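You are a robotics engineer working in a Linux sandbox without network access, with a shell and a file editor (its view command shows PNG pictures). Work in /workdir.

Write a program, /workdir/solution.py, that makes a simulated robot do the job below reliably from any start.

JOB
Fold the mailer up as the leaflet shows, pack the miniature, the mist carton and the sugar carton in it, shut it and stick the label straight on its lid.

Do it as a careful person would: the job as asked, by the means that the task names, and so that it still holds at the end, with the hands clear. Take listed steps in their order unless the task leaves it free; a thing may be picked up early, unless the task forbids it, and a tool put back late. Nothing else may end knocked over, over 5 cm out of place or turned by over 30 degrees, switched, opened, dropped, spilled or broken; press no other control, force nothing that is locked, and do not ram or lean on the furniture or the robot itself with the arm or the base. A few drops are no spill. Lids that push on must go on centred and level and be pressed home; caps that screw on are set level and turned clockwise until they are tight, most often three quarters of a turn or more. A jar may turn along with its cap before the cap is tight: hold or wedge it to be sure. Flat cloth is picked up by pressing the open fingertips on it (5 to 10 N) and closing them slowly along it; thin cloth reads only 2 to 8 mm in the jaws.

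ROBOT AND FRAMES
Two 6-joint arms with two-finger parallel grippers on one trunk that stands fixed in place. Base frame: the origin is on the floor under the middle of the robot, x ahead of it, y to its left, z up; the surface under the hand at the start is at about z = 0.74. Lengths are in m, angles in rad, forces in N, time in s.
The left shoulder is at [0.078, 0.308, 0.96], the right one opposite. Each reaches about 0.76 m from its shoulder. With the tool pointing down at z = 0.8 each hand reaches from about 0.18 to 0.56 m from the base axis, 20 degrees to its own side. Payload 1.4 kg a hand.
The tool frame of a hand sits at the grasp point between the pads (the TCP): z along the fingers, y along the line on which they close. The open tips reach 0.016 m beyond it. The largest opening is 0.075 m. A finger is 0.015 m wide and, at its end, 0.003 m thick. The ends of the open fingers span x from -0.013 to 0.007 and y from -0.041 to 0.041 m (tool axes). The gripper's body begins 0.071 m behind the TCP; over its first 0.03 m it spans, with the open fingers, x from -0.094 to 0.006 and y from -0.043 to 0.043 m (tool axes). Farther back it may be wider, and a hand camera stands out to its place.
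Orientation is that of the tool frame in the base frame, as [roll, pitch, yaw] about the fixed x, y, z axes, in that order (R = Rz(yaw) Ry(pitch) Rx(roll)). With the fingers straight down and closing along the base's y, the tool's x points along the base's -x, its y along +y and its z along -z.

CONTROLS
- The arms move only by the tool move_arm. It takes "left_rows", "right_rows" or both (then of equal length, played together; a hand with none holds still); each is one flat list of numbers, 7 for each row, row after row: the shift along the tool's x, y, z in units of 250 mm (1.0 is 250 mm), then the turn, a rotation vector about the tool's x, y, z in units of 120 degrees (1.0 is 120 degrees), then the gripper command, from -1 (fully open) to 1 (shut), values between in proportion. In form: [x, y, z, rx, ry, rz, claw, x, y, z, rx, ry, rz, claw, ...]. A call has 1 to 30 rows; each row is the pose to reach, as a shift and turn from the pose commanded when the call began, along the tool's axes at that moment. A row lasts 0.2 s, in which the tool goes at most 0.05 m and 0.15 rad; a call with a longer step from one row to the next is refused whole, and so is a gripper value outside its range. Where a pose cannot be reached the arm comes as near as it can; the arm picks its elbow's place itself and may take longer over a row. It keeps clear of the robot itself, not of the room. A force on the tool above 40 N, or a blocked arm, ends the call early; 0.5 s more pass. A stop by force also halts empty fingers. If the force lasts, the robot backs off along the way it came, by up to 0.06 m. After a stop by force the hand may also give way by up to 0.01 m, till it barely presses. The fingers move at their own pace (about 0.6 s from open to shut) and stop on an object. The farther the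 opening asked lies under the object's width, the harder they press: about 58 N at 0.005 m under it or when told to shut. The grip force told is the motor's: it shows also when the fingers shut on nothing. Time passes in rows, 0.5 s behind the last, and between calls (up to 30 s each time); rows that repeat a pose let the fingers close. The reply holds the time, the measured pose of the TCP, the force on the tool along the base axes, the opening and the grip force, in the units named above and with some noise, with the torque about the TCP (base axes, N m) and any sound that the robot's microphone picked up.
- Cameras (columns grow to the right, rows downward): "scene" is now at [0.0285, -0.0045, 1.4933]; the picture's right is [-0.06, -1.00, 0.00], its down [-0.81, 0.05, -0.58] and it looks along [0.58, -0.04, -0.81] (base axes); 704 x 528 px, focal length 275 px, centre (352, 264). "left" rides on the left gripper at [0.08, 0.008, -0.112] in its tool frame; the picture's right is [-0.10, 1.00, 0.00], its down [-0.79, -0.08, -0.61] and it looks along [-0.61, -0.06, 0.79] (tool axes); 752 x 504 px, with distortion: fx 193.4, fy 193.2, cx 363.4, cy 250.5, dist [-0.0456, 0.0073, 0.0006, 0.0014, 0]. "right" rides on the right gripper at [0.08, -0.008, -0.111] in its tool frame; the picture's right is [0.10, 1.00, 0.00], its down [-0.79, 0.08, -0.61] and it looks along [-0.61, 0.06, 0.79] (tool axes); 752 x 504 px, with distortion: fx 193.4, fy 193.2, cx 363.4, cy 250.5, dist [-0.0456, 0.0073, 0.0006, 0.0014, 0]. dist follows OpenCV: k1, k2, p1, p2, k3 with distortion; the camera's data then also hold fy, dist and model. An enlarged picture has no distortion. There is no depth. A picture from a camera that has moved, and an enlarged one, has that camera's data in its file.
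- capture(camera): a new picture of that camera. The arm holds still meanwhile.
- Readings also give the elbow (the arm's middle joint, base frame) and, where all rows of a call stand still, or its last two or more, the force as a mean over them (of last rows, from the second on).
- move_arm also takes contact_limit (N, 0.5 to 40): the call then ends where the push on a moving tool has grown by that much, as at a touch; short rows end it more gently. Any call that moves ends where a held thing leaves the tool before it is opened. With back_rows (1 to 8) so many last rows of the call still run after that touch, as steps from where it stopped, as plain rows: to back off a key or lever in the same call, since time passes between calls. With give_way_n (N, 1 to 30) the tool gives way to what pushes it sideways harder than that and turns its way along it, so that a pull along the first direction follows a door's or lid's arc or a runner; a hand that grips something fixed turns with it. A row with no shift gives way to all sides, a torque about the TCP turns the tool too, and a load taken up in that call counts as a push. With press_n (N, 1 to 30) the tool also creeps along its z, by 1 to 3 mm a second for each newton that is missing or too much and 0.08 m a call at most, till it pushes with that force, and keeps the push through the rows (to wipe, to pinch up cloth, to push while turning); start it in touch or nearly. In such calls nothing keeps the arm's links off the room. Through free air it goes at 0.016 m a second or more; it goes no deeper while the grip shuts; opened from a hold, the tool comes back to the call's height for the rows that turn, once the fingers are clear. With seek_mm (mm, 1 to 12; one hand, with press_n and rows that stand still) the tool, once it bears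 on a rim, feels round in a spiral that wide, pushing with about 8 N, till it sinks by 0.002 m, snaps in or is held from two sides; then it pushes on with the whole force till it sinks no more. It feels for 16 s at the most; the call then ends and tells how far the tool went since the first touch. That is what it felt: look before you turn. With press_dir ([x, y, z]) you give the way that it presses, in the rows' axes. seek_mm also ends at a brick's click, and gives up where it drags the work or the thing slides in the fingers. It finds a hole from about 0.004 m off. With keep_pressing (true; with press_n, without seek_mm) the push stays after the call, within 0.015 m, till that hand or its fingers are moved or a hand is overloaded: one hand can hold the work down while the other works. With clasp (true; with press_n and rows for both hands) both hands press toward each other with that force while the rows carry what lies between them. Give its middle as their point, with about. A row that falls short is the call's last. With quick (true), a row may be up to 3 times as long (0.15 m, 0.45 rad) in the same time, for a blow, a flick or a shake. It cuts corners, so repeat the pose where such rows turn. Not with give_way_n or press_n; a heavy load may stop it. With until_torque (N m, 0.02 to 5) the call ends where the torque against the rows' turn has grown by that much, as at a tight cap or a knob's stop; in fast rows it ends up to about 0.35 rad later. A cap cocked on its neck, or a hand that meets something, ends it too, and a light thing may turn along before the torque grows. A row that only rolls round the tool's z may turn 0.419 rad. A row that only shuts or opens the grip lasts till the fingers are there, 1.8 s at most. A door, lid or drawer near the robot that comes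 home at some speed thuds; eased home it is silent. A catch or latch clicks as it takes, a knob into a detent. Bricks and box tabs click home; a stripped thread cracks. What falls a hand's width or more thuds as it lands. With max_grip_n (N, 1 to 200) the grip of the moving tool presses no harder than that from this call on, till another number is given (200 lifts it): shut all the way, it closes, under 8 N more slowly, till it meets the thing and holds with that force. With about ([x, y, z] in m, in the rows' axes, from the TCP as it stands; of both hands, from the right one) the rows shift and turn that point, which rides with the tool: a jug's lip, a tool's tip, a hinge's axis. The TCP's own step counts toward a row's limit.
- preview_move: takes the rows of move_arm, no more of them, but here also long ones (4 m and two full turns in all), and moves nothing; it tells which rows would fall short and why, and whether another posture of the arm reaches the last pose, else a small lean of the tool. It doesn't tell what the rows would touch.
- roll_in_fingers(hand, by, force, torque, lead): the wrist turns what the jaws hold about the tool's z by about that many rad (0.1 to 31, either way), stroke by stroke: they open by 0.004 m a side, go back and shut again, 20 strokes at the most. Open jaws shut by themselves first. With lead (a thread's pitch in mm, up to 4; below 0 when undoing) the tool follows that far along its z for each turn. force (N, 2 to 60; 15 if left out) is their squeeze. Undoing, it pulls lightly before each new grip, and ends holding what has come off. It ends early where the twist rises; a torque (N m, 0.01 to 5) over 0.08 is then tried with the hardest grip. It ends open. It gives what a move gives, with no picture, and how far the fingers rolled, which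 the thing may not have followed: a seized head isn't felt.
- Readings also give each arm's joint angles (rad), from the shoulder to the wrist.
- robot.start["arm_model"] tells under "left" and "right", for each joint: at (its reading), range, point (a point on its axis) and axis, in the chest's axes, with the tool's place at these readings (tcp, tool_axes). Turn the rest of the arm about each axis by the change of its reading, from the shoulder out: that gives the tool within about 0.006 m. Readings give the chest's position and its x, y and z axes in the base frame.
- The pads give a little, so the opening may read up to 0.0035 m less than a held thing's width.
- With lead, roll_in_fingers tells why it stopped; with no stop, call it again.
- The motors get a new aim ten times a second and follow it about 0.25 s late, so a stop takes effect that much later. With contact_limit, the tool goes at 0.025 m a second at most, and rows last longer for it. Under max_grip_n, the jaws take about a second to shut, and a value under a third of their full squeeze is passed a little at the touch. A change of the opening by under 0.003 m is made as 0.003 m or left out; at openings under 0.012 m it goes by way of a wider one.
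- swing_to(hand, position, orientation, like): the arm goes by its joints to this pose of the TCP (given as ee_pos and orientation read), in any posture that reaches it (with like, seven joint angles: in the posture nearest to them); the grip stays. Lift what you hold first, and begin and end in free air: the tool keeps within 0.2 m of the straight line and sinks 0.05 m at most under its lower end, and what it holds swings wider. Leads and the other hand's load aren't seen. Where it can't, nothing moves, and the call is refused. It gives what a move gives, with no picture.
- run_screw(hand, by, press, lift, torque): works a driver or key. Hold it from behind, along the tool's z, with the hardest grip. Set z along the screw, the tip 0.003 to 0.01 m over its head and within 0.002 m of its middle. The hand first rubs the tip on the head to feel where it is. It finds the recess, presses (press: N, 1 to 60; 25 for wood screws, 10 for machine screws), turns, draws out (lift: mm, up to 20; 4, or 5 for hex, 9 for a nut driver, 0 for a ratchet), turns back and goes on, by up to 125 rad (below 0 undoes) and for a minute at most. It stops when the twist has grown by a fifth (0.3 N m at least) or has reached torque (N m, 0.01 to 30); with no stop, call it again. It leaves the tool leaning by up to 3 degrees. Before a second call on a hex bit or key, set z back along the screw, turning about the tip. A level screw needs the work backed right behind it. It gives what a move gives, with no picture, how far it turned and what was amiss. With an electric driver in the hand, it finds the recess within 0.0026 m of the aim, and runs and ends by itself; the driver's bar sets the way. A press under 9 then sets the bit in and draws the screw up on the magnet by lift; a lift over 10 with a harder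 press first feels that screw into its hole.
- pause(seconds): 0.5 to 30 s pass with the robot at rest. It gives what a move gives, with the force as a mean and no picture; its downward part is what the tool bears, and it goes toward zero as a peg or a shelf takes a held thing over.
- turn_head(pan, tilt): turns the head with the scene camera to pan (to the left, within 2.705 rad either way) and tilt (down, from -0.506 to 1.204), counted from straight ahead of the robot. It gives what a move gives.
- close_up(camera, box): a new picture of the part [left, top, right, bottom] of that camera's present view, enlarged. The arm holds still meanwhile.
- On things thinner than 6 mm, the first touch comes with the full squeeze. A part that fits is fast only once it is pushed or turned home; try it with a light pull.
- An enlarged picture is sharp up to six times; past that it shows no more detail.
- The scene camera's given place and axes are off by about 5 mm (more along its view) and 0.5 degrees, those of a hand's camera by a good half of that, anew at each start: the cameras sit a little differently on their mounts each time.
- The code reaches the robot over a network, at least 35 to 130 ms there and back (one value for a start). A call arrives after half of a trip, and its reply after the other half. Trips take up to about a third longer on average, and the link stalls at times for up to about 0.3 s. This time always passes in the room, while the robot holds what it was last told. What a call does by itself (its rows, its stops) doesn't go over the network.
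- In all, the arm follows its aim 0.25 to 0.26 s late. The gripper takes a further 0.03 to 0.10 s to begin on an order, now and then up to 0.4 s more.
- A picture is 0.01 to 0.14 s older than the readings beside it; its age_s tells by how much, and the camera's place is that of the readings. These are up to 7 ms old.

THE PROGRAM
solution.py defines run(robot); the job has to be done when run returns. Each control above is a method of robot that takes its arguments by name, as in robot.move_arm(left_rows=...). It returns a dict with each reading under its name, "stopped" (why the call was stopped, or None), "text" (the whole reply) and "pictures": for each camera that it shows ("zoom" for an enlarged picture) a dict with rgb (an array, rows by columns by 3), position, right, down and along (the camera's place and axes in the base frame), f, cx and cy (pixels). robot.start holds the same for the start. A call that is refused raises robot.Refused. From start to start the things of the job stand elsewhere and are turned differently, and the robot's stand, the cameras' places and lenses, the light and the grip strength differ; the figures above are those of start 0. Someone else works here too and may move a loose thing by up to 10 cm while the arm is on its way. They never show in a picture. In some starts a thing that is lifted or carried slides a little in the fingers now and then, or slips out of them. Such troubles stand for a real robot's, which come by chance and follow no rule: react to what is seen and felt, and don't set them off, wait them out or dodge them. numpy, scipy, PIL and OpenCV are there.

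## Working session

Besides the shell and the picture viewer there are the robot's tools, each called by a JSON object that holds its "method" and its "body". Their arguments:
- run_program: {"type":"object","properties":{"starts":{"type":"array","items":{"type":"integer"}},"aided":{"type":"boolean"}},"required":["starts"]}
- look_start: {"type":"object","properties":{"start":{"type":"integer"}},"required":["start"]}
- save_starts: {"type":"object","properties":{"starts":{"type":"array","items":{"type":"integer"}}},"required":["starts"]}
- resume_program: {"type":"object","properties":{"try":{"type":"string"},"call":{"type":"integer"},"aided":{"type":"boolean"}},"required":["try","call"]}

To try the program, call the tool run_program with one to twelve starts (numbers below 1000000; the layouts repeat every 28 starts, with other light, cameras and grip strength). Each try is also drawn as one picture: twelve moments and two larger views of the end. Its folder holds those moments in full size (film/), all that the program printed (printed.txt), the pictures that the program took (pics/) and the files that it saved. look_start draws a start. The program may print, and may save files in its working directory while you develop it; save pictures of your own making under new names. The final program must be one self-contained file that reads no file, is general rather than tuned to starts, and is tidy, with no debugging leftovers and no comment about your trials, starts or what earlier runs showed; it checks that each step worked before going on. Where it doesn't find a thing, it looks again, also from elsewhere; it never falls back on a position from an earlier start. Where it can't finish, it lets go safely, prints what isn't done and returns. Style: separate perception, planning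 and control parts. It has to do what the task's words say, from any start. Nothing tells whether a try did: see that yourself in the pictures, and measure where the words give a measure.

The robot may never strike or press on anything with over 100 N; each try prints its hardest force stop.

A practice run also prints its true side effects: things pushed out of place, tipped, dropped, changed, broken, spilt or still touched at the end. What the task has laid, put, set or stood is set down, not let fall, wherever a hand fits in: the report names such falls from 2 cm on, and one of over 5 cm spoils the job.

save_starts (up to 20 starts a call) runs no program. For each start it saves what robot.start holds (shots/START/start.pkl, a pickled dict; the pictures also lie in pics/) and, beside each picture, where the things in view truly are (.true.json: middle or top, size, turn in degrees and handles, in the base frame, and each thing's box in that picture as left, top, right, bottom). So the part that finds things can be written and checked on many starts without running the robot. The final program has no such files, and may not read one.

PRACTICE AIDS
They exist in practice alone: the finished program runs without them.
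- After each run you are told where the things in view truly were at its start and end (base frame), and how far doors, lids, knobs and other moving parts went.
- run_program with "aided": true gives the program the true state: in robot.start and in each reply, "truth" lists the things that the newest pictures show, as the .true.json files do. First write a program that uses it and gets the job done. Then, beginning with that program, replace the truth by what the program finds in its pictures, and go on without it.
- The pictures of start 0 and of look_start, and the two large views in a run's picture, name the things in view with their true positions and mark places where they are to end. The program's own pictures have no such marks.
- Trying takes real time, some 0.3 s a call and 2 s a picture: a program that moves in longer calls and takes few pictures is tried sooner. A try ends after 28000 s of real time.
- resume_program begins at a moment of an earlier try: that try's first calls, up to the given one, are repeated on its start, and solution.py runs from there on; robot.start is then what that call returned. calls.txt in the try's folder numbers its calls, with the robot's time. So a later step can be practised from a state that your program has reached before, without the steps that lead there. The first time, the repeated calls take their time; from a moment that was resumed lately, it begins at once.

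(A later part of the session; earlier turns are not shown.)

{"method": "run_program", "body": {"starts": [521,532,533,534,535,536,537,538,539,540,541,542], "aided": true}}

```text
start 521: the program ran to its end; ended at 1426 s after 1284 calls; force stops 0; side effects: none; picture: runs/116_start521/film.png
truly, at the start (base frame, m): mailer middle [0.29, -0.065, 0.741], turned -95.0 degrees; miniature middle [0.416, 0.206, 0.75], turned -114.0 degrees; mailer inside top [0.294, -0.065, 0.743], turned -95.0 degrees; mist carton middle [0.286, 0.259, 0.748], turned -9.0 degrees; sugar carton middle [0.22, 0.12, 0.748], turned 94.0 degrees; label middle [0.299, -0.44, 0.815], turned -81.0 degrees; mailer right back ear middle [0.359, -0.181, 0.741], turned to 0.0 degrees (shut 90.0, open 0.0); mailer right lid wing middle [0.438, -0.184, 0.741], turned to 0.0 degrees (shut 90.0, open 0.0); mailer right outer wall middle [0.279, -0.191, 0.741], turned to -0.0 degrees (shut 90.0, open 0.0); mailer right wall top middle [0.276, -0.228, 0.741], turned to -0.0 degrees (shut 90.0, open 0.0); mailer back wall middle [0.37, -0.072, 0.741], turned to -0.0 degrees (shut 90.0, open 0.0); mailer right inner wall middle [0.273, -0.264, 0.741], turned to -0.0 degrees (shut 90.0, open 0.0); mailer lid middle [0.448, -0.078, 0.741], turned to -0.0 degrees (shut 90.0, open 0.0); mailer left outer wall middle [0.301, 0.062, 0.741], turned to -0.0 degrees (shut 90.0, open 0.0); mailer left wall top middle [0.304, 0.099, 0.741], turned to -0.0 degrees (shut 90.0, open 0.0); mailer left front ear middle [0.222, 0.052, 0.741], turned to -0.0 degrees (shut 90.0, open 0.0)
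truly, at the end (base frame, m): sugar carton middle [0.407, -0.033, 0.788], turned 90.0 degrees; label middle [0.41, -0.039, 0.808], turned -88.0 degrees; label feeder middle [0.348, -0.432, 0.777], turned -81.0 degrees
truly, parts that move: mailer right back ear turns from 90 (shut) to 0 (open) degrees: 0 at the start, 0 to 163.3 on the way, 89.4 at the end; mailer right lid wing turns from 90 (shut) to 0 (open) degrees: 0 at the start, 0 to 172 on the way, 100.2 at the end; mailer right outer wall turns from 90 (shut) to 0 (open) degrees: -0 at the start, -0 to 90 on the way, 89.6 at the end; mailer right wall top turns from 90 (shut) to 0 (open) degrees: -0 at the start, -0.1 to 98.6 on the way, 82.2 at the end; mailer back wall turns from 90 (shut) to 0 (open) degrees: -0 at the start, -0 to 91.2 on the way, 91.1 at the end; mailer right inner wall turns from 90 (shut) to 0 (open) degrees: -0 at the start, -0 to 110.4 on the way, 97.1 at the end; mailer lid turns from 90 (shut) to 0 (open) degrees: -0 at the start, -47 to 91.5 on the way, 91.5 at the end; mailer left outer wall turns from 90 (shut) to 0 (open) degrees: -0 at the start, -4.6 to 90.4 on the way, 89.6 at the end
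last state 1284 t 1425.8

start 532: the program ran to its end; ended at 1247 s after 1119 calls; force stops 0; side effects: none; picture: runs/116_start532/film.png
truly, at the start (base frame, m): mailer middle [0.472, -0.188, 0.741], turned -115.0 degrees; miniature middle [0.372, 0.128, 0.75], turned 23.0 degrees; mailer inside top [0.476, -0.19, 0.743], turned -115.0 degrees; mist carton middle [0.47, 0.213, 0.748], turned -78.0 degrees; sugar carton middle [0.559, 0.101, 0.748], turned -76.0 degrees; label middle [0.55, -0.471, 0.815], turned -84.0 degrees; mailer right front ear middle [0.354, -0.254, 0.741], turned to -0.0 degrees (shut 90.0, open 0.0); mailer front wall middle [0.4, -0.154, 0.741], turned to 0.0 degrees (shut 90.0, open 0.0); mailer right outer wall middle [0.418, -0.303, 0.741], turned to -0.0 degrees (shut 90.0, open 0.0); mailer right wall top middle [0.402, -0.336, 0.741], turned to -0.0 degrees (shut 90.0, open 0.0); mailer right inner wall middle [0.387, -0.368, 0.741], turned to -0.0 degrees (shut 90.0, open 0.0); mailer right back ear middle [0.496, -0.321, 0.741], turned to 0.0 degrees (shut 90.0, open 0.0); mailer left front ear middle [0.448, -0.055, 0.741], turned to -0.0 degrees (shut 90.0, open 0.0); mailer back wall middle [0.544, -0.222, 0.741], turned to -0.0 degrees (shut 90.0, open 0.0); mailer left outer wall middle [0.526, -0.073, 0.741], turned to -0.0 degrees (shut 90.0, open 0.0); mailer right lid wing middle [0.569, -0.351, 0.741], turned to 0.0 degrees (shut 90.0, open 0.0)
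truly, at the end (base frame, m): sugar carton middle [0.398, -0.007, 0.788], turned -83.0 degrees; label middle [0.402, -0.012, 0.808], turned -85.0 degrees; label feeder middle [0.6, -0.466, 0.777], turned -84.0 degrees
truly, parts that move: mailer right front ear turns from 90 (shut) to 0 (open) degrees: -0 at the start, -28.5 to 153.6 on the way, 89.4 at the end; mailer front wall turns from 90 (shut) to 0 (open) degrees: 0 at the start, 0 to 147.3 on the way, 89.2 at the end; mailer right outer wall turns from 90 (shut) to 0 (open) degrees: -0 at the start, -0 to 90.3 on the way, 89.6 at the end; mailer right wall top turns from 90 (shut) to 0 (open) degrees: -0 at the start, -0.1 to 99.2 on the way, 81.7 at the end; mailer right inner wall turns from 90 (shut) to 0 (open) degrees: -0 at the start, -0 to 108.8 on the way, 97.6 at the end; mailer right back ear turns from 90 (shut) to 0 (open) degrees: 0 at the start, 0 to 161.2 on the way, 89.4 at the end; mailer left front ear turns from 90 (shut) to 0 (open) degrees: -0 at the start, -28.7 to 153.2 on the way, 89.4 at the end; mailer back wall turns from 90 (shut) to 0 (open) degrees: -0 at the start, -0.1 to 91.2 on the way, 91.1 at the end
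last state 1119 t 1246.4

start 533: the program ran to its end; ended at 1224 s after 1061 calls; force stops 0; side effects: none; picture: runs/116_start533/film.png
truly, at the start (base frame, m): mailer middle [0.46, 0.029, 0.741], turned -130.0 degrees; miniature middle [0.349, 0.379, 0.75], turned 31.0 degrees; mailer inside top [0.463, 0.027, 0.743], turned -130.0 degrees; mist carton middle [0.401, 0.246, 0.748], turned -131.0 degrees; sugar carton middle [0.541, 0.383, 0.748], turned 162.0 degrees; label middle [0.324, -0.42, 0.815], turned -65.0 degrees; mailer right front ear middle [0.329, -0.006, 0.741], turned to -0.0 degrees (shut 90.0, open 0.0); mailer right inner wall middle [0.332, -0.125, 0.741], turned to -0.0 degrees (shut 90.0, open 0.0); mailer right wall top middle [0.355, -0.097, 0.741], turned to -0.0 degrees (shut 90.0, open 0.0); mailer right outer wall middle [0.379, -0.069, 0.741], turned to -0.0 degrees (shut 90.0, open 0.0); mailer right back ear middle [0.45, -0.106, 0.741], turned to 0.0 degrees (shut 90.0, open 0.0); mailer front wall middle [0.398, 0.08, 0.741], turned to -0.0 degrees (shut 90.0, open 0.0); mailer left front ear middle [0.469, 0.164, 0.741], turned to -0.0 degrees (shut 90.0, open 0.0); mailer back wall middle [0.521, -0.022, 0.741], turned to -0.0 degrees (shut 90.0, open 0.0); mailer right lid wing middle [0.513, -0.153, 0.741], turned to 0.0 degrees (shut 90.0, open 0.0); mailer left outer wall middle [0.541, 0.127, 0.741], turned to -0.0 degrees (shut 90.0, open 0.0)
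truly, at the end (base frame, m): mailer middle [0.396, -0.005, 0.741], turned -82.0 degrees; mailer inside top [0.4, -0.004, 0.743], turned -82.0 degrees; sugar carton middle [0.395, -0.001, 0.788], turned 98.0 degrees; label middle [0.396, -0.005, 0.808], turned -82.0 degrees; label feeder middle [0.369, -0.399, 0.777], turned -65.0 degrees
truly, parts that move: mailer right front ear turns from 90 (shut) to 0 (open) degrees: -0 at the start, -16.8 to 155.7 on the way, 89.4 at the end; mailer right inner wall turns from 90 (shut) to 0 (open) degrees: -0 at the start, -0 to 110.4 on the way, 97.2 at the end; mailer right wall top turns from 90 (shut) to 0 (open) degrees: -0 at the start, -0.1 to 99.1 on the way, 82.2 at the end; mailer right outer wall turns from 90 (shut) to 0 (open) degrees: -0 at the start, -0 to 90.3 on the way, 89.6 at the end; mailer right back ear turns from 90 (shut) to 0 (open) degrees: 0 at the start, 0 to 166 on the way, 89.4 at the end; mailer front wall turns from 90 (shut) to 0 (open) degrees: -0 at the start, -0 to 142.5 on the way, 89.2 at the end; mailer left front ear turns from 90 (shut) to 0 (open) degrees: -0 at the start, -17.5 to 153.5 on the way, 89.4 at the end; mailer back wall turns from 90 (shut) to 0 (open) degrees: -0 at the start, -0 to 91.2 on the way, 91.1 at the end
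last state 1061 t 1223.8

start 534: the program ran to its end; ended at 1249 s after 1151 calls; force stops 0; side effects: none; picture: runs/116_start534/film.png
truly, at the start (base frame, m): mailer middle [0.399, -0.023, 0.741], turned -119.0 degrees; miniature middle [0.423, 0.415, 0.75], turned -161.0 degrees; mailer inside top [0.402, -0.025, 0.743], turned -119.0 degrees; mist carton middle [0.423, 0.266, 0.748], turned -130.0 degrees; sugar carton middle [0.566, 0.301, 0.748], turned -48.0 degrees; label middle [0.473, -0.344, 0.815], turned -83.0 degrees; mailer left front ear middle [0.385, 0.111, 0.741], turned to -0.0 degrees (shut 90.0, open 0.0); mailer left inner wall middle [0.497, 0.151, 0.741], turned to -0.0 degrees (shut 90.0, open 0.0); mailer left wall top middle [0.479, 0.12, 0.741], turned to -0.0 degrees (shut 90.0, open 0.0); mailer left outer wall middle [0.461, 0.087, 0.741], turned to -0.0 degrees (shut 90.0, open 0.0); label feeder middle [0.523, -0.339, 0.777], turned -83.0 degrees; mailer right inner wall middle [0.3, -0.197, 0.741], turned to -0.0 degrees (shut 90.0, open 0.0); mailer front wall middle [0.329, 0.016, 0.741], turned to 0.0 degrees (shut 90.0, open 0.0); mailer right wall top middle [0.318, -0.166, 0.741], turned to -0.0 degrees (shut 90.0, open 0.0); mailer right back ear middle [0.413, -0.158, 0.741], turned to 0.0 degrees (shut 90.0, open 0.0); mailer right outer wall middle [0.336, -0.134, 0.741], turned to -0.0 degrees (shut 90.0, open 0.0)
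truly, at the end (base frame, m): sugar carton middle [0.387, 0.001, 0.788], turned -83.0 degrees; label middle [0.392, -0.005, 0.808], turned -84.0 degrees; label feeder middle [0.523, -0.339, 0.777], turned -83.0 degrees
truly, parts that move: mailer left front ear turns from 90 (shut) to 0 (open) degrees: -0 at the start, -28.7 to 153.6 on the way, 89.4 at the end; mailer left inner wall turns from 90 (shut) to 0 (open) degrees: -0 at the start, -0 to 109.4 on the way, 84.7 at the end; mailer left wall top turns from 90 (shut) to 0 (open) degrees: -0 at the start, -0.2 to 98.7 on the way, 94.6 at the end; mailer left outer wall turns from 90 (shut) to 0 (open) degrees: -0 at the start, -5.5 to 90.4 on the way, 89.6 at the end; mailer right inner wall turns from 90 (shut) to 0 (open) degrees: -0 at the start, -0 to 110 on the way, 97.6 at the end; mailer front wall turns from 90 (shut) to 0 (open) degrees: 0 at the start, 0 to 147.3 on the way, 89.2 at the end; mailer right wall top turns from 90 (shut) to 0 (open) degrees: -0 at the start, -0.1 to 99 on the way, 81.8 at the end; mailer right back ear turns from 90 (shut) to 0 (open) degrees: 0 at the start, 0 to 160.2 on the way, 89.4 at the end
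last state 1151 t 1249.1

start 535: the program ran to its end; ended at 1194 s after 1080 calls; force stops 0; side effects: none; picture: runs/116_start535/film.png
truly, at the start (base frame, m): mailer middle [0.383, -0.1, 0.741], turned -86.0 degrees; miniature middle [0.369, 0.195, 0.75], turned 48.0 degrees; mailer inside top [0.387, -0.1, 0.743], turned -86.0 degrees; mist carton middle [0.461, 0.336, 0.748], turned 161.0 degrees; sugar carton middle [0.491, 0.13, 0.748], turned -75.0 degrees; label middle [0.389, -0.462, 0.815], turned -103.0 degrees; mailer left inner wall middle [0.368, 0.099, 0.741], turned to -0.0 degrees (shut 90.0, open 0.0); mailer left wall top middle [0.37, 0.063, 0.741], turned to -0.0 degrees (shut 90.0, open 0.0); mailer front wall middle [0.303, -0.106, 0.741], turned to 0.0 degrees (shut 90.0, open 0.0); mailer right front ear middle [0.313, -0.216, 0.741], turned to -0.0 degrees (shut 90.0, open 0.0); mailer left outer wall middle [0.373, 0.027, 0.741], turned to -0.0 degrees (shut 90.0, open 0.0); mailer right outer wall middle [0.393, -0.227, 0.741], turned to -0.0 degrees (shut 90.0, open 0.0); mailer left front ear middle [0.296, 0.004, 0.741], turned to -0.0 degrees (shut 90.0, open 0.0); mailer left back ear middle [0.453, 0.016, 0.741], turned to 0.0 degrees (shut 90.0, open 0.0); mailer right wall top middle [0.395, -0.263, 0.741], turned to -0.0 degrees (shut 90.0, open 0.0); mailer back wall middle [0.463, -0.094, 0.741], turned to -0.0 degrees (shut 90.0, open 0.0)
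truly, at the end (base frame, m): sugar carton middle [0.407, -0.034, 0.788], turned -91.0 degrees; label middle [0.409, -0.042, 0.808], turned -91.0 degrees; label feeder middle [0.438, -0.474, 0.777], turned -103.0 degrees
truly, parts that move: mailer left inner wall turns from 90 (shut) to 0 (open) degrees: -0 at the start, -0 to 110 on the way, 84.7 at the end; mailer left wall top turns from 90 (shut) to 0 (open) degrees: -0 at the start, -0.1 to 98.6 on the way, 94.7 at the end; mailer front wall turns from 90 (shut) to 0 (open) degrees: 0 at the start, 0 to 147.3 on the way, 89.2 at the end; mailer right front ear turns from 90 (shut) to 0 (open) degrees: -0 at the start, -28.8 to 157 on the way, 89.4 at the end; mailer left outer wall turns from 90 (shut) to 0 (open) degrees: -0 at the start, -5.7 to 90.4 on the way, 89.6 at the end; mailer right outer wall turns from 90 (shut) to 0 (open) degrees: -0 at the start, -0 to 90.3 on the way, 89.6 at the end; mailer left front ear turns from 90 (shut) to 0 (open) degrees: -0 at the start, -29 to 152.7 on the way, 89.4 at the end; mailer left back ear turns from 90 (shut) to 0 (open) degrees: 0 at the start, 0 to 164.8 on the way, 89.4 at the end
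last state 1080 t 1194.2

start 536: the program ran to its end; ended at 40 s after 36 calls; force stops 0; side effects: none; picture: runs/116_start536/film.png
truly, at the start (base frame, m): mailer middle [0.42, -0.05, 0.741], turned -95.0 degrees; miniature middle [0.465, 0.323, 0.75], turned -29.0 degrees; mailer inside top [0.424, -0.051, 0.743], turned -95.0 degrees; mist carton middle [0.565, 0.154, 0.748], turned 82.0 degrees; sugar carton middle [0.587, 0.311, 0.748], turned 28.0 degrees; label middle [0.551, -0.352, 0.815], turned -90.0 degrees; mailer right front ear middle [0.332, -0.153, 0.741], turned to -0.0 degrees (shut 90.0, open 0.0); mailer front wall middle [0.341, -0.043, 0.741], turned to -0.0 degrees (shut 90.0, open 0.0); mailer right outer wall middle [0.409, -0.177, 0.741], turned to -0.0 degrees (shut 90.0, open 0.0); mailer right wall top middle [0.406, -0.213, 0.741], turned to -0.0 degrees (shut 90.0, open 0.0); mailer right inner wall middle [0.402, -0.249, 0.741], turned to -0.0 degrees (shut 90.0, open 0.0); mailer right back ear middle [0.489, -0.167, 0.741], turned to 0.0 degrees (shut 90.0, open 0.0); mailer left front ear middle [0.352, 0.067, 0.741], turned to -0.0 degrees (shut 90.0, open 0.0); mailer back wall middle [0.5, -0.058, 0.741], turned to -0.0 degrees (shut 90.0, open 0.0); mailer left outer wall middle [0.432, 0.076, 0.741], turned to -0.0 degrees (shut 90.0, open 0.0); mailer right lid wing middle [0.568, -0.17, 0.741], turned to 0.0 degrees (shut 90.0, open 0.0)
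truly, at the end (base frame, m): mailer middle [0.42, -0.05, 0.741], turned -95.0 degrees; miniature middle [0.465, 0.323, 0.75], turned -29.0 degrees; mailer inside top [0.424, -0.051, 0.743], turned -95.0 degrees; mist carton middle [0.565, 0.154, 0.748], turned 82.0 degrees; sugar carton middle [0.587, 0.311, 0.748], turned 28.0 degrees; label middle [0.551, -0.352, 0.815], turned -90.0 degrees; mailer left front ear middle [0.352, 0.067, 0.741], turned to -0.0 degrees (shut 90.0, open 0.0); mailer left outer wall middle [0.432, 0.076, 0.741], turned to -0.0 degrees (shut 90.0, open 0.0); mailer front wall middle [0.341, -0.043, 0.741], turned to -0.0 degrees (shut 90.0, open 0.0); mailer left wall top middle [0.435, 0.113, 0.741], turned to -0.0 degrees (shut 90.0, open 0.0); mailer left inner wall middle [0.439, 0.149, 0.741], turned to -0.0 degrees (shut 90.0, open 0.0); mailer left back ear middle [0.509, 0.052, 0.741], turned to 0.0 degrees (shut 90.0, open 0.0); mailer back wall middle [0.5, -0.058, 0.741], turned to -0.0 degrees (shut 90.0, open 0.0); mailer right front ear middle [0.332, -0.153, 0.741], turned to -0.0 degrees (shut 90.0, open 0.0); mailer right outer wall middle [0.409, -0.177, 0.741], turned to -0.0 degrees (shut 90.0, open 0.0); mailer left lid wing middle [0.587, 0.041, 0.741], turned to 0.0 degrees (shut 90.0, open 0.0)
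truly, parts that move: mailer right front ear turns from 90 (shut) to 0 (open) degrees: -0 at the start, -0 to -0 on the way, -0 at the end; mailer front wall turns from 90 (shut) to 0 (open) degrees: -0 at the start, -0 to -0 on the way, -0 at the end; mailer right outer wall turns from 90 (shut) to 0 (open) degrees: -0 at the start, -0 to -0 on the way, -0 at the end; mailer right wall top turns from 90 (shut) to 0 (open) degrees: -0 at the start, -0 to -0 on the way, -0 at the end; mailer right inner wall turns from 90 (shut) to 0 (open) degrees: -0 at the start, -0 to -0 on the way, -0 at the end; mailer right back ear turns from 90 (shut) to 0 (open) degrees: 0 at the start, 0 to 0 on the way, 0 at the end; mailer left front ear turns from 90 (shut) to 0 (open) degrees: -0 at the start, -0 to -0 on the way, -0 at the end; mailer back wall turns from 90 (shut) to 0 (open) degrees: -0 at the start, -0 to -0 on the way, -0 at the end
END: the left hand cannot reach [0.247 0.504 0.997]
last state 36 t 39.5

start 537: the program ran to its end; ended at 1205 s after 1095 calls; force stops 0; side effects: none; picture: runs/116_start537/film.png
truly, at the start (base frame, m): mailer middle [0.425, -0.045, 0.741], turned -96.0 degrees; miniature middle [0.374, 0.265, 0.75], turned -5.0 degrees; mailer inside top [0.429, -0.045, 0.743], turned -96.0 degrees; mist carton middle [0.59, 0.196, 0.748], turned -11.0 degrees; sugar carton middle [0.428, 0.373, 0.748], turned 153.0 degrees; label middle [0.407, -0.37, 0.815], turned -101.0 degrees; mailer front wall middle [0.346, -0.037, 0.741], turned to 0.0 degrees (shut 90.0, open 0.0); mailer right front ear middle [0.336, -0.147, 0.741], turned to -0.0 degrees (shut 90.0, open 0.0); mailer right outer wall middle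 [0.412, -0.171, 0.741], turned to -0.0 degrees (shut 90.0, open 0.0); mailer right wall top middle [0.409, -0.208, 0.741], turned to -0.0 degrees (shut 90.0, open 0.0); mailer left front ear middle [0.358, 0.072, 0.741], turned to -0.0 degrees (shut 90.0, open 0.0); mailer right inner wall middle [0.405, -0.244, 0.741], turned to -0.0 degrees (shut 90.0, open 0.0); mailer right back ear middle [0.492, -0.162, 0.741], turned to 0.0 degrees (shut 90.0, open 0.0); mailer back wall middle [0.505, -0.053, 0.741], turned to -0.0 degrees (shut 90.0, open 0.0); mailer left outer wall middle [0.437, 0.081, 0.741], turned to -0.0 degrees (shut 90.0, open 0.0); mailer left wall top middle [0.441, 0.118, 0.741], turned to -0.0 degrees (shut 90.0, open 0.0)
truly, at the end (base frame, m): mailer middle [0.399, -0.005, 0.741], turned -83.0 degrees; sugar carton middle [0.399, -0.002, 0.788], turned 96.0 degrees; label middle [0.401, -0.005, 0.808], turned -83.0 degrees; label feeder middle [0.456, -0.38, 0.777], turned -101.0 degrees
truly, parts that move: mailer front wall turns from 90 (shut) to 0 (open) degrees: 0 at the start, 0 to 147 on the way, 89.2 at the end; mailer right front ear turns from 90 (shut) to 0 (open) degrees: -0 at the start, -27.9 to 157.2 on the way, 89.4 at the end; mailer right outer wall turns from 90 (shut) to 0 (open) degrees: -0 at the start, -0 to 90 on the way, 89.7 at the end; mailer right wall top turns from 90 (shut) to 0 (open) degrees: -0 at the start, -0.1 to 98.4 on the way, 80.7 at the end; mailer left front ear turns from 90 (shut) to 0 (open) degrees: -0 at the start, -27.9 to 154.8 on the way, 89.4 at the end; mailer right inner wall turns from 90 (shut) to 0 (open) degrees: -0 at the start, -0 to 110 on the way, 98.6 at the end; mailer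 right back ear turns from 90 (shut) to 0 (open) degrees: 0 at the start, 0 to 164.1 on the way, 89.4 at the end; mailer back wall turns from 90 (shut) to 0 (open) degrees: -0 at the start, -0 to 91.2 on the way, 91.1 at the end
last state 1095 t 1205.0

start 538: the program ran to its end; ended at 1199 s after 1114 calls; force stops 0; side effects: none; picture: runs/116_start538/film.png
truly, at the start (base frame, m): mailer middle [0.391, 0.004, 0.741], turned -79.0 degrees; miniature middle [0.311, 0.311, 0.75], turned 66.0 degrees; mailer inside top [0.394, 0.005, 0.743], turned -79.0 degrees; mist carton middle [0.449, 0.299, 0.748], turned 33.0 degrees; sugar carton middle [0.46, 0.407, 0.748], turned -5.0 degrees; label middle [0.321, -0.308, 0.815], turned -105.0 degrees; label feeder middle [0.369, -0.321, 0.777], turned -105.0 degrees; mailer left inner wall middle [0.352, 0.2, 0.741], turned to -0.0 degrees (shut 90.0, open 0.0); mailer left wall top middle [0.359, 0.165, 0.741], turned to -0.0 degrees (shut 90.0, open 0.0); mailer left outer wall middle [0.366, 0.129, 0.741], turned to -0.0 degrees (shut 90.0, open 0.0); mailer left front ear middle [0.293, 0.097, 0.741], turned to -0.0 degrees (shut 90.0, open 0.0); mailer left back ear middle [0.446, 0.127, 0.741], turned to 0.0 degrees (shut 90.0, open 0.0); mailer left lid wing middle [0.525, 0.139, 0.741], turned to 0.0 degrees (shut 90.0, open 0.0); mailer right inner wall middle [0.429, -0.192, 0.741], turned to -0.0 degrees (shut 90.0, open 0.0); mailer front wall middle [0.312, -0.011, 0.741], turned to 0.0 degrees (shut 90.0, open 0.0); mailer back wall middle [0.469, 0.019, 0.741], turned to -0.0 degrees (shut 90.0, open 0.0)
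truly, at the end (base frame, m): mailer middle [0.391, 0.004, 0.741], turned -85.0 degrees; sugar carton middle [0.392, 0.01, 0.788], turned -84.0 degrees; label middle [0.391, 0.002, 0.808], turned -84.0 degrees; label feeder middle [0.369, -0.321, 0.777], turned -105.0 degrees
truly, parts that move: mailer left inner wall turns from 90 (shut) to 0 (open) degrees: -0 at the start, -0 to 110 on the way, 97.3 at the end; mailer left wall top turns from 90 (shut) to 0 (open) degrees: -0 at the start, -0.2 to 98.1 on the way, 82 at the end; mailer left outer wall turns from 90 (shut) to 0 (open) degrees: -0 at the start, -5.2 to 90.4 on the way, 89.7 at the end; mailer left front ear turns from 90 (shut) to 0 (open) degrees: -0 at the start, -27.9 to 154.5 on the way, 89.7 at the end; mailer left back ear turns from 90 (shut) to 0 (open) degrees: 0 at the start, 0 to 165 on the way, 90 at the end; mailer left lid wing turns from 90 (shut) to 0 (open) degrees: 0 at the start, -1.5 to 172 on the way, 100.6 at the end; mailer right inner wall turns from 90 (shut) to 0 (open) degrees: -0 at the start, -0 to 110.2 on the way, 96.3 at the end; mailer front wall turns from 90 (shut) to 0 (open) degrees: 0 at the start, 0 to 146.8 on the way, 89.2 at the end
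last state 1114 t 1198.7

start 539: the program ran to its end; ended at 1329 s after 1196 calls; force stops 0; side effects: none; picture: runs/116_start539/film.png
truly, at the start (base frame, m): mailer middle [0.372, -0.094, 0.742], turned -81.0 degrees; miniature middle [0.467, 0.265, 0.75], turned 126.0 degrees; mailer inside top [0.376, -0.094, 0.743], turned -81.0 degrees; mist carton middle [0.535, 0.118, 0.748], turned -36.0 degrees; sugar carton middle [0.367, 0.403, 0.748], turned -176.0 degrees; label middle [0.418, -0.403, 0.815], turned -61.0 degrees; mailer left inner wall middle [0.342, 0.103, 0.742], turned to 0.0 degrees (shut 90.0, open 0.0); mailer left wall top middle [0.348, 0.068, 0.742], turned to -0.0 degrees (shut 90.0, open 0.0); mailer front wall middle [0.294, -0.106, 0.742], turned to -0.0 degrees (shut 90.0, open 0.0); mailer left front ear middle [0.278, 0.003, 0.742], turned to 0.0 degrees (shut 90.0, open 0.0); mailer left outer wall middle [0.353, 0.031, 0.742], turned to 0.0 degrees (shut 90.0, open 0.0); mailer left back ear middle [0.433, 0.026, 0.742], turned to 0.0 degrees (shut 90.0, open 0.0); mailer right front ear middle [0.312, -0.215, 0.742], turned to -0.0 degrees (shut 90.0, open 0.0); mailer left lid wing middle [0.512, 0.034, 0.742], turned to 0.0 degrees (shut 90.0, open 0.0); mailer back wall middle [0.452, -0.082, 0.741], turned to 0.0 degrees (shut 90.0, open 0.0); mailer right outer wall middle [0.392, -0.22, 0.742], turned to 0.1 degrees (shut 90.0, open 0.0)
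truly, at the end (base frame, m): mailer middle [0.394, 0.002, 0.741], turned -79.0 degrees; mailer inside top [0.398, 0.002, 0.743], turned -79.0 degrees; sugar carton middle [0.393, 0.0, 0.788], turned 100.0 degrees; label middle [0.394, -0.001, 0.808], turned -80.0 degrees; label feeder middle [0.462, -0.379, 0.777], turned -61.0 degrees
truly, parts that move: mailer left inner wall turns from 90 (shut) to 0 (open) degrees: 0 at the start, 0 to 109.1 on the way, 84.6 at the end; mailer left wall top turns from 90 (shut) to 0 (open) degrees: -0 at the start, -0.2 to 98.4 on the way, 94.7 at the end; mailer front wall turns from 90 (shut) to 0 (open) degrees: -0 at the start, -0 to 145.9 on the way, 89.2 at the end; mailer left front ear turns from 90 (shut) to 0 (open) degrees: 0 at the start, -26.2 to 152.5 on the way, 89.4 at the end; mailer left outer wall turns from 90 (shut) to 0 (open) degrees: 0 at the start, -4.7 to 90.4 on the way, 89.6 at the end; mailer left back ear turns from 90 (shut) to 0 (open) degrees: 0 at the start, 0 to 163.6 on the way, 89.4 at the end; mailer right front ear turns from 90 (shut) to 0 (open) degrees: -0 at the start, -26 to 153.4 on the way, 89.4 at the end; mailer left lid wing turns from 90 (shut) to 0 (open) degrees: 0 at the start, -1.5 to 172 on the way, 100.4 at the end
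last state 1196 t 1328.7

start 540: the program ran to its end; ended at 1341 s after 1155 calls; force stops 0; side effects: none; picture: runs/116_start540/film.png
truly, at the start (base frame, m): mailer middle [0.329, -0.158, 0.741], turned -113.0 degrees; miniature middle [0.333, 0.326, 0.75], turned -147.0 degrees; mailer inside top [0.333, -0.16, 0.743], turned -113.0 degrees; mist carton middle [0.526, -0.019, 0.748], turned 43.0 degrees; sugar carton middle [0.511, 0.215, 0.748], turned -66.0 degrees; label middle [0.478, -0.415, 0.815], turned -77.0 degrees; mailer front wall middle [0.256, -0.127, 0.741], turned to 0.0 degrees (shut 90.0, open 0.0); mailer right front ear middle [0.214, -0.229, 0.741], turned to -0.0 degrees (shut 90.0, open 0.0); mailer right outer wall middle [0.28, -0.275, 0.741], turned to -0.0 degrees (shut 90.0, open 0.0); mailer back wall middle [0.403, -0.189, 0.741], turned to -0.0 degrees (shut 90.0, open 0.0); mailer right wall top middle [0.265, -0.309, 0.741], turned to -0.0 degrees (shut 90.0, open 0.0); mailer right back ear middle [0.358, -0.29, 0.741], turned to 0.0 degrees (shut 90.0, open 0.0); mailer left front ear middle [0.3, -0.026, 0.741], turned to -0.0 degrees (shut 90.0, open 0.0); mailer left outer wall middle [0.379, -0.041, 0.741], turned to -0.0 degrees (shut 90.0, open 0.0); mailer right inner wall middle [0.251, -0.342, 0.741], turned to -0.0 degrees (shut 90.0, open 0.0); mailer left back ear middle [0.445, -0.087, 0.741], turned to 0.0 degrees (shut 90.0, open 0.0)
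truly, at the end (base frame, m): sugar carton middle [0.391, -0.025, 0.788], turned -84.0 degrees; label middle [0.392, -0.031, 0.808], turned -84.0 degrees; label feeder middle [0.527, -0.404, 0.777], turned -77.0 degrees
truly, parts that move: mailer front wall turns from 90 (shut) to 0 (open) degrees: 0 at the start, 0 to 145 on the way, 89.2 at the end; mailer right front ear turns from 90 (shut) to 0 (open) degrees: -0 at the start, -23.6 to 151.7 on the way, 89.4 at the end; mailer right outer wall turns from 90 (shut) to 0 (open) degrees: -0 at the start, -0 to 90.3 on the way, 89.6 at the end; mailer back wall turns from 90 (shut) to 0 (open) degrees: -0 at the start, -0.1 to 91.2 on the way, 91.1 at the end; mailer right wall top turns from 90 (shut) to 0 (open) degrees: -0 at the start, -0.1 to 99.2 on the way, 81.9 at the end; mailer right back ear turns from 90 (shut) to 0 (open) degrees: 0 at the start, 0 to 168.4 on the way, 89.4 at the end; mailer left front ear turns from 90 (shut) to 0 (open) degrees: -0 at the start, -23.8 to 152.3 on the way, 89.4 at the end; mailer left outer wall turns from 90 (shut) to 0 (open) degrees: -0 at the start, -6.4 to 90.3 on the way, 89.6 at the end
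last state 1155 t 1340.6

start 541: the program ran to its end; ended at 1215 s after 1073 calls; force stops 0; side effects: none; picture: runs/116_start541/film.png
truly, at the start (base frame, m): mailer middle [0.407, -0.098, 0.741], turned -96.0 degrees; miniature middle [0.366, 0.369, 0.75], turned 95.0 degrees; mailer inside top [0.411, -0.098, 0.743], turned -96.0 degrees; mist carton middle [0.528, 0.111, 0.748], turned 109.0 degrees; sugar carton middle [0.615, 0.227, 0.748], turned 146.0 degrees; label middle [0.493, -0.399, 0.815], turned -69.0 degrees; mailer left inner wall middle [0.427, 0.101, 0.741], turned to -0.0 degrees (shut 90.0, open 0.0); mailer left wall top middle [0.424, 0.065, 0.741], turned to -0.0 degrees (shut 90.0, open 0.0); mailer left front ear middle [0.34, 0.02, 0.741], turned to -0.0 degrees (shut 90.0, open 0.0); mailer left outer wall middle [0.42, 0.029, 0.741], turned to -0.0 degrees (shut 90.0, open 0.0); mailer right inner wall middle [0.386, -0.296, 0.741], turned to -0.0 degrees (shut 90.0, open 0.0); mailer left back ear middle [0.496, 0.004, 0.741], turned to 0.0 degrees (shut 90.0, open 0.0); mailer right wall top middle [0.39, -0.26, 0.741], turned to -0.0 degrees (shut 90.0, open 0.0); mailer front wall middle [0.327, -0.089, 0.741], turned to -0.0 degrees (shut 90.0, open 0.0); label feeder middle [0.54, -0.381, 0.777], turned -69.0 degrees; mailer right front ear middle [0.317, -0.199, 0.741], turned to -0.0 degrees (shut 90.0, open 0.0)
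truly, at the end (base frame, m): mailer middle [0.423, -0.022, 0.741], turned -73.0 degrees; mailer inside top [0.426, -0.021, 0.743], turned -73.0 degrees; sugar carton middle [0.419, -0.017, 0.788], turned 107.0 degrees; label middle [0.427, -0.023, 0.808], turned -74.0 degrees; label feeder middle [0.54, -0.381, 0.777], turned -69.0 degrees
truly, parts that move: mailer left inner wall turns from 90 (shut) to 0 (open) degrees: -0 at the start, -0 to 110.4 on the way, 84.7 at the end; mailer left wall top turns from 90 (shut) to 0 (open) degrees: -0 at the start, -0.1 to 98.7 on the way, 94.6 at the end; mailer left front ear turns from 90 (shut) to 0 (open) degrees: -0 at the start, -27.9 to 156.5 on the way, 89.4 at the end; mailer left outer wall turns from 90 (shut) to 0 (open) degrees: -0 at the start, -5.2 to 90.4 on the way, 89.6 at the end; mailer right inner wall turns from 90 (shut) to 0 (open) degrees: -0 at the start, -0 to 110.4 on the way, 97.8 at the end; mailer left back ear turns from 90 (shut) to 0 (open) degrees: 0 at the start, 0 to 161 on the way, 89.4 at the end; mailer right wall top turns from 90 (shut) to 0 (open) degrees: -0 at the start, -0.1 to 99.1 on the way, 81.5 at the end; mailer front wall turns from 90 (shut) to 0 (open) degrees: -0 at the start, -0 to 146.9 on the way, 89.2 at the end
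last state 1073 t 1214.9

start 542: the program ran to its end; ended at 1151 s after 1061 calls; force stops 0; side effects: none; picture: runs/116_start542/film.png
truly, at the start (base frame, m): mailer middle [0.439, -0.134, 0.741], turned -78.0 degrees; miniature middle [0.385, 0.201, 0.75], turned 15.0 degrees; mailer inside top [0.443, -0.133, 0.743], turned -78.0 degrees; mist carton middle [0.488, 0.098, 0.748], turned -52.0 degrees; sugar carton middle [0.575, 0.228, 0.748], turned 60.0 degrees; label middle [0.611, -0.446, 0.815], turned -118.0 degrees; mailer front wall middle [0.361, -0.151, 0.741], turned to 0.0 degrees (shut 90.0, open 0.0); mailer right front ear middle [0.385, -0.258, 0.741], turned to -0.0 degrees (shut 90.0, open 0.0); mailer right outer wall middle [0.465, -0.258, 0.741], turned to -0.0 degrees (shut 90.0, open 0.0); mailer right wall top middle [0.473, -0.294, 0.741], turned to -0.0 degrees (shut 90.0, open 0.0); mailer left front ear middle [0.34, -0.042, 0.741], turned to -0.0 degrees (shut 90.0, open 0.0); mailer right inner wall middle [0.48, -0.33, 0.741], turned to -0.0 degrees (shut 90.0, open 0.0); mailer right back ear middle [0.539, -0.226, 0.741], turned to 0.0 degrees (shut 90.0, open 0.0); mailer back wall middle [0.518, -0.118, 0.741], turned to -0.0 degrees (shut 90.0, open 0.0); mailer left outer wall middle [0.413, -0.01, 0.741], turned to -0.0 degrees (shut 90.0, open 0.0); mailer left wall top middle [0.406, 0.026, 0.741], turned to -0.0 degrees (shut 90.0, open 0.0)
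truly, at the end (base frame, m): sugar carton middle [0.417, -0.015, 0.788], turned 91.0 degrees; label middle [0.418, -0.016, 0.808], turned -89.0 degrees
truly, parts that move: mailer front wall turns from 90 (shut) to 0 (open) degrees: 0 at the start, 0 to 144.2 on the way, 89.2 at the end; mailer right front ear turns from 90 (shut) to 0 (open) degrees: -0 at the start, -21.4 to 155 on the way, 89.4 at the end; mailer right outer wall turns from 90 (shut) to 0 (open) degrees: -0 at the start, -0 to 90.3 on the way, 89.6 at the end; mailer right wall top turns from 90 (shut) to 0 (open) degrees: -0 at the start, -0.1 to 99.2 on the way, 82.3 at the end; mailer left front ear turns from 90 (shut) to 0 (open) degrees: -0 at the start, -21.8 to 153.4 on the way, 89.4 at the end; mailer right inner wall turns from 90 (shut) to 0 (open) degrees: -0 at the start, -0 to 110.2 on the way, 97 at the end; mailer right back ear turns from 90 (shut) to 0 (open) degrees: 0 at the start, 0 to 160.7 on the way, 89.4 at the end; mailer back wall turns from 90 (shut) to 0 (open) degrees: -0 at the start, -0 to 91.2 on the way, 91.1 at the end
last state 1061 t 1151.3
```

```bash
cd /workdir && cp dev/sol_112.py solution.py; head -c 2500 runs/116_start536/printed.txt; echo; sed -n 176,275p src/60_job.py; python3 dev/scan.py 116 | cut -c1-220 | head -50
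```

```text
END: the left hand cannot reach [0.247 0.504 0.997]
last state 36 t 39.5


    def overlook(self, pan, tilt):
        """Turn the head that way and find the blank, the label and the table; gives whether they are in sight."""
        rig = self.rig
        rig.turn_head(pan, tilt)
        blank, score = search_blank(rig.look())
        if score < 0.3:
            return False
        view = rig.look(blank(mm(0, 60, 0)), 0.46)
        blank = fit_blank(view, blank)[0]
        rig.eye_error = fit_camera(view, view.frame, blank, (3, 2), spread=(.005, .01))[0] @ view.frame.inverse()
        self.box = Mailer(blank)
        view = rig.look(vec(0.45, 0, TABLE), 1.05)
        self.tint = table_tint(view)
        view.balance(self.tint)
        if not self.seek_label():
            return False
        self.table = find_table(view, blank, feeder_under(self.label))
        return True

    def survey(self):
        """Find the things of the job, and fit the arms to what their cameras see."""
        self.rig.move(0.2, **{hand: [parked(model)] for hand, model in self.models.items()})
        if not any(self.overlook(pan, tilt) for pan, tilt in HEAD_POSES):
            raise Trouble('the blank or the label is not in sight')
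        self.observe()
        for hand in self.hands:
            self.calibrate(hand.within(Frame()))
        for name in CARTONS:
            self.locate(name)
            self.stand_back()
        self.tilt, self.skew = max(product((40, 33, 26), (22, 11, 0)), key=lambda way: min(
            0.5, *(ease(self.models['right'], aim, self.label, None) for aim in label_stroke(*way))))

    def calibrate(self, hand):
        arm, s, blank = hand.arm, SIDE[hand.name], self.box.frame
        middle = vec(np.clip(blank.p[0], 0.35, 0.40), s * np.clip(s * blank.p[1], -0.04, 0.10), TABLE)
        sights = []
        for place, side, ahead, roll in STATIONS:
            aim = Aim(Frame(middle + mm(*place) * [1, s, 1], rx(-s * side) @ ry(-ahead) @ rz(-s * roll) @ DOWN), OPEN)
            if self.obstacles(hand.name).clearance(aim) < 0.02:
                continue
            hand.reach(aim)
            view, mount = self.rig.hand_view(hand.name)
            edges = sight_blank(view, blank, len(sights) < 2)
            if edges:
                sights.append((arm.true_q, mount, edges))
                arm.refit(sights)
        hand.park()
        self.note(f'calibrated {hand.name} {[round(float(np.median(np.abs(e.misfit(arm.model.camera(q, m))))), 1) for q, m, e in sights]}')
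        if len(sights) < 4:
            raise Trouble(f'the {hand.name} camera does not see the blank')

    def look_from(self, hand):
        view = self.rig.hand_view(hand)[0]
        view.balance(table_tint(view))
        return view

    def search(self, spots, hand):
        """Pictures of these spots (middle, size) from the head; then, against glare, of the table from a hand."""
        for middle, size in spots:
            yield self.look(middle, size)
        for x, y, ahead in LOOKOUTS if self.table else ():
            aim = Aim(Frame([x, y * SIDE[hand], TABLE + 0.17], ry(-ahead) @ DOWN), OPEN)
            if self.obstacles(hand).clearance(aim) > 0.02:
                Hand(self, hand, Frame()).reach(aim)
                yield self.look_from(hand)

    def seek(self, name):
        """A carton on the table, where it was last seen or else anywhere; or None."""
        def allowed(point):
            in_box = self.box.stands_open and Block(self.box.frame, mm(186, 110, 68)).distance(point) < 0
            return self.table.inside(point) > 0 and self.table.clearance(point) > 0 and not in_box

        last = [(self.cartons[name].frame.p, 0.26)] if name in self.cartons else []
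        for view in self.search(last + [(vec(0.45, y, TABLE), 0.55) for y in (0.28, 0.4, 0., -0.3)], 'left'):
            carton = find_carton(view, name, allowed)
            if carton and view.shows(view.project(carton.corners)).all():
                return carton
        return None

    def locate(self, name):
        carton = self.seek(name)
        if carton is None:
            raise Trouble(f'the {name} is not in sight')
        self.cartons[name] = carton
        return carton

    def seek_label(self):
        """Find the label on its feeder; gives whether it is there."""
        for view in self.search([(vec(0.45, 0, TABLE), 1.05), (vec(0.4, -0.35, TABLE), 0.55), (vec(0.4, 0.35, TABLE), 0.55)], 'right'):
            label = find_label(view)
            if label:
                self.label = find_label(self.look(label.p, 0.22)) or label
                return True
        return False

    def locate_from_hand(self, name, hand):
        return find_carton(self.look_from(hand), name, lambda point: np.linalg.norm(point - self.cartons[name].frame.p) < 0.15)

116_start521 | 
116_start532 | [0] 187 obs moved 15,16,-5 ; [5] 636 obs |4,-0,-0 moved -10,3,-2
116_start533 | [0] 128 obs moved -6,-3,-7
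116_start534 | [0] 129 obs moved 1,-13,-5 ; [14] 1118 obs wL~90 wR~90 MIS 0.07
116_start535 | 
116_start536 | [None] END: the left hand cannot reach [0.247 0.504 0.997]
116_start537 | 
116_start538 | [14] 1081 obs wL~90 wR~90 MIS 0.07
116_start539 | [5] 663 obs  beR~96 moved -21,4,-4
116_start540 | [0] 147 obs moved 18,2,-3 ; [5] 548 obs  beR~102 MIS 0.08 ; [5] 631 obs beR~102 moved -25,7,-4
116_start541 | [14] 994 obs moved 7,16,8
116_start542 | [5] 580 obs |4,-2,0 moved -6,4,-3
```

```bash
cd /workdir && cat src/05_model.py | sed -n 1,172p | grep -n "class ArmModel" ; grep -n "class ArmModel" -A75 src/*.py | cut -d- -f3- | head -110; grep -n "^def inverse" -A32 src/00_head.py src/05_model.py | cut -d- -f3-
```

```text
src/00_head.py:199:class ArmModel:
    """Where the tool and its camera truly are, given the joint angles."""

    # Standard deviations of: the arm's foot (shift, turn), five joint zeros, the camera's mount (shift, turn).
    SPREAD = vec(.012, .012, .006, .02, .02, .02, .02, .02, .04, .04, .05, .002, .002, .002, .004, .004, .004)

    def __init__(self, hand):
        self.hand = hand
        self.x = np.zeros(len(self.SPREAD))
        self.shyness = 0.   # the further distance from the robot's body that refused moves have taught it

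    def foot(self, x):
        origin = shoulder(self.hand)
        return Frame(origin).nudged(x) @ Frame(-origin)

    def tool(self, q, x=None):
        x = self.x if x is None else x
        return self.foot(x) @ forward(self.hand, q + np.r_[0, x[6:11]])

    def camera(self, q, mount, x=None):
        x = self.x if x is None else x
        return self.tool(q, x) @ mount.nudged(x[11:])

    def solve(self, tool):
        q, room = inverse(self.hand, self.foot(self.x).inverse() @ tool)
        q = q - np.r_[0, self.x[6:11]]
        return q, np.minimum(room, joint_room(q))

    def wrist_motor(self, q, tool):
        """The middle of the motor that stands out from the wrist."""
        roll = SIDE[self.hand] * (q[..., 5:] + self.x[10])
        return tool.p - tool.R @ WRIST_TO_TCP - 0.085 * (np.cos(roll) * tool.R[..., 0] + np.sin(roll) * tool.R[..., 1])

    def parts(self, q, width):
        """The arm's links and the pieces of its hand, each as points round a convex body."""
        tool, joints, _ = chain(self.hand, q + np.r_[0, self.x[6:11]])
        ends = [*joints[1:5], self.wrist_motor(q, tool)]
        links = [(np.linspace(a, b, 8)[:, None] + radius * BALL).reshape(-1, 3)
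                 for a, b, radius in zip(ends, ends[1:], (0.04, 0.033, 0.03, 0.03))]
        foot = self.foot(self.x)
        return [foot(link) for link in links] + [foot(tool(piece)) for piece in hand_pieces(round(width * 500))]
src/00_head.py:175:def inverse(hand, tool):
    """Joint angles for a tool frame and the least room to a joint's end (negative: out of reach)."""
    s = SIDE[hand]
    x, y, z = (tool.p - tool.R @ WRIST_TO_TCP - shoulder(hand)).T
    yaw = np.arctan2(y, x)
    rows = tool.R.T.swapaxes(0, 1)
    ahead, aside = np.cos(yaw) * rows[0] + np.sin(yaw) * rows[1], np.cos(yaw) * rows[1] - np.sin(yaw) * rows[0]
    pitch = np.arctan2(ahead[2], rows[2][2]) % (2 * np.pi)
    r, z = np.hypot(x, y) - 0.02 - WRIST * np.sin(pitch), z - WRIST * np.cos(pitch)
    c = (r * r + z * z - UPPER_ARM ** 2 - FOREARM ** 2) / (2 * UPPER_ARM * FOREARM)
    bend = np.arccos(np.clip(c, -1, 1))
    lift = np.arctan2(r, z) - np.arctan2(FOREARM * np.sin(bend), UPPER_ARM + FOREARM * np.cos(bend))
    elbow = bend + FOREARM_BEND
    q = vec(-s * yaw, lift, elbow, pitch - lift - elbow, np.pi / 2 + s * np.arcsin(np.clip(aside[2], -1, 1)),
            -s * np.arctan2(aside[0], aside[1])).T
    return q, np.minimum(joint_room(q), (UPPER_ARM + FOREARM - np.hypot(r, z)) / 0.15)


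def levers(hand, q):
    """How the fingertips move with each joint."""
    tool, points, axes = chain(hand, q)
    return np.cross(axes, tool(vec(0, 0, TIP)) - points)


class ArmModel:
    """Where the tool and its camera truly are, given the joint angles."""

    # Standard deviations of: the arm's foot (shift, turn), five joint zeros, the camera's mount (shift, turn).
    SPREAD = vec(.012, .012, .006, .02, .02, .02, .02, .02, .04, .04, .05, .002, .002, .002, .004, .004, .004)

    def __init__(self, hand):
        self.hand = hand
        self.x = np.zeros(len(self.SPREAD))
```

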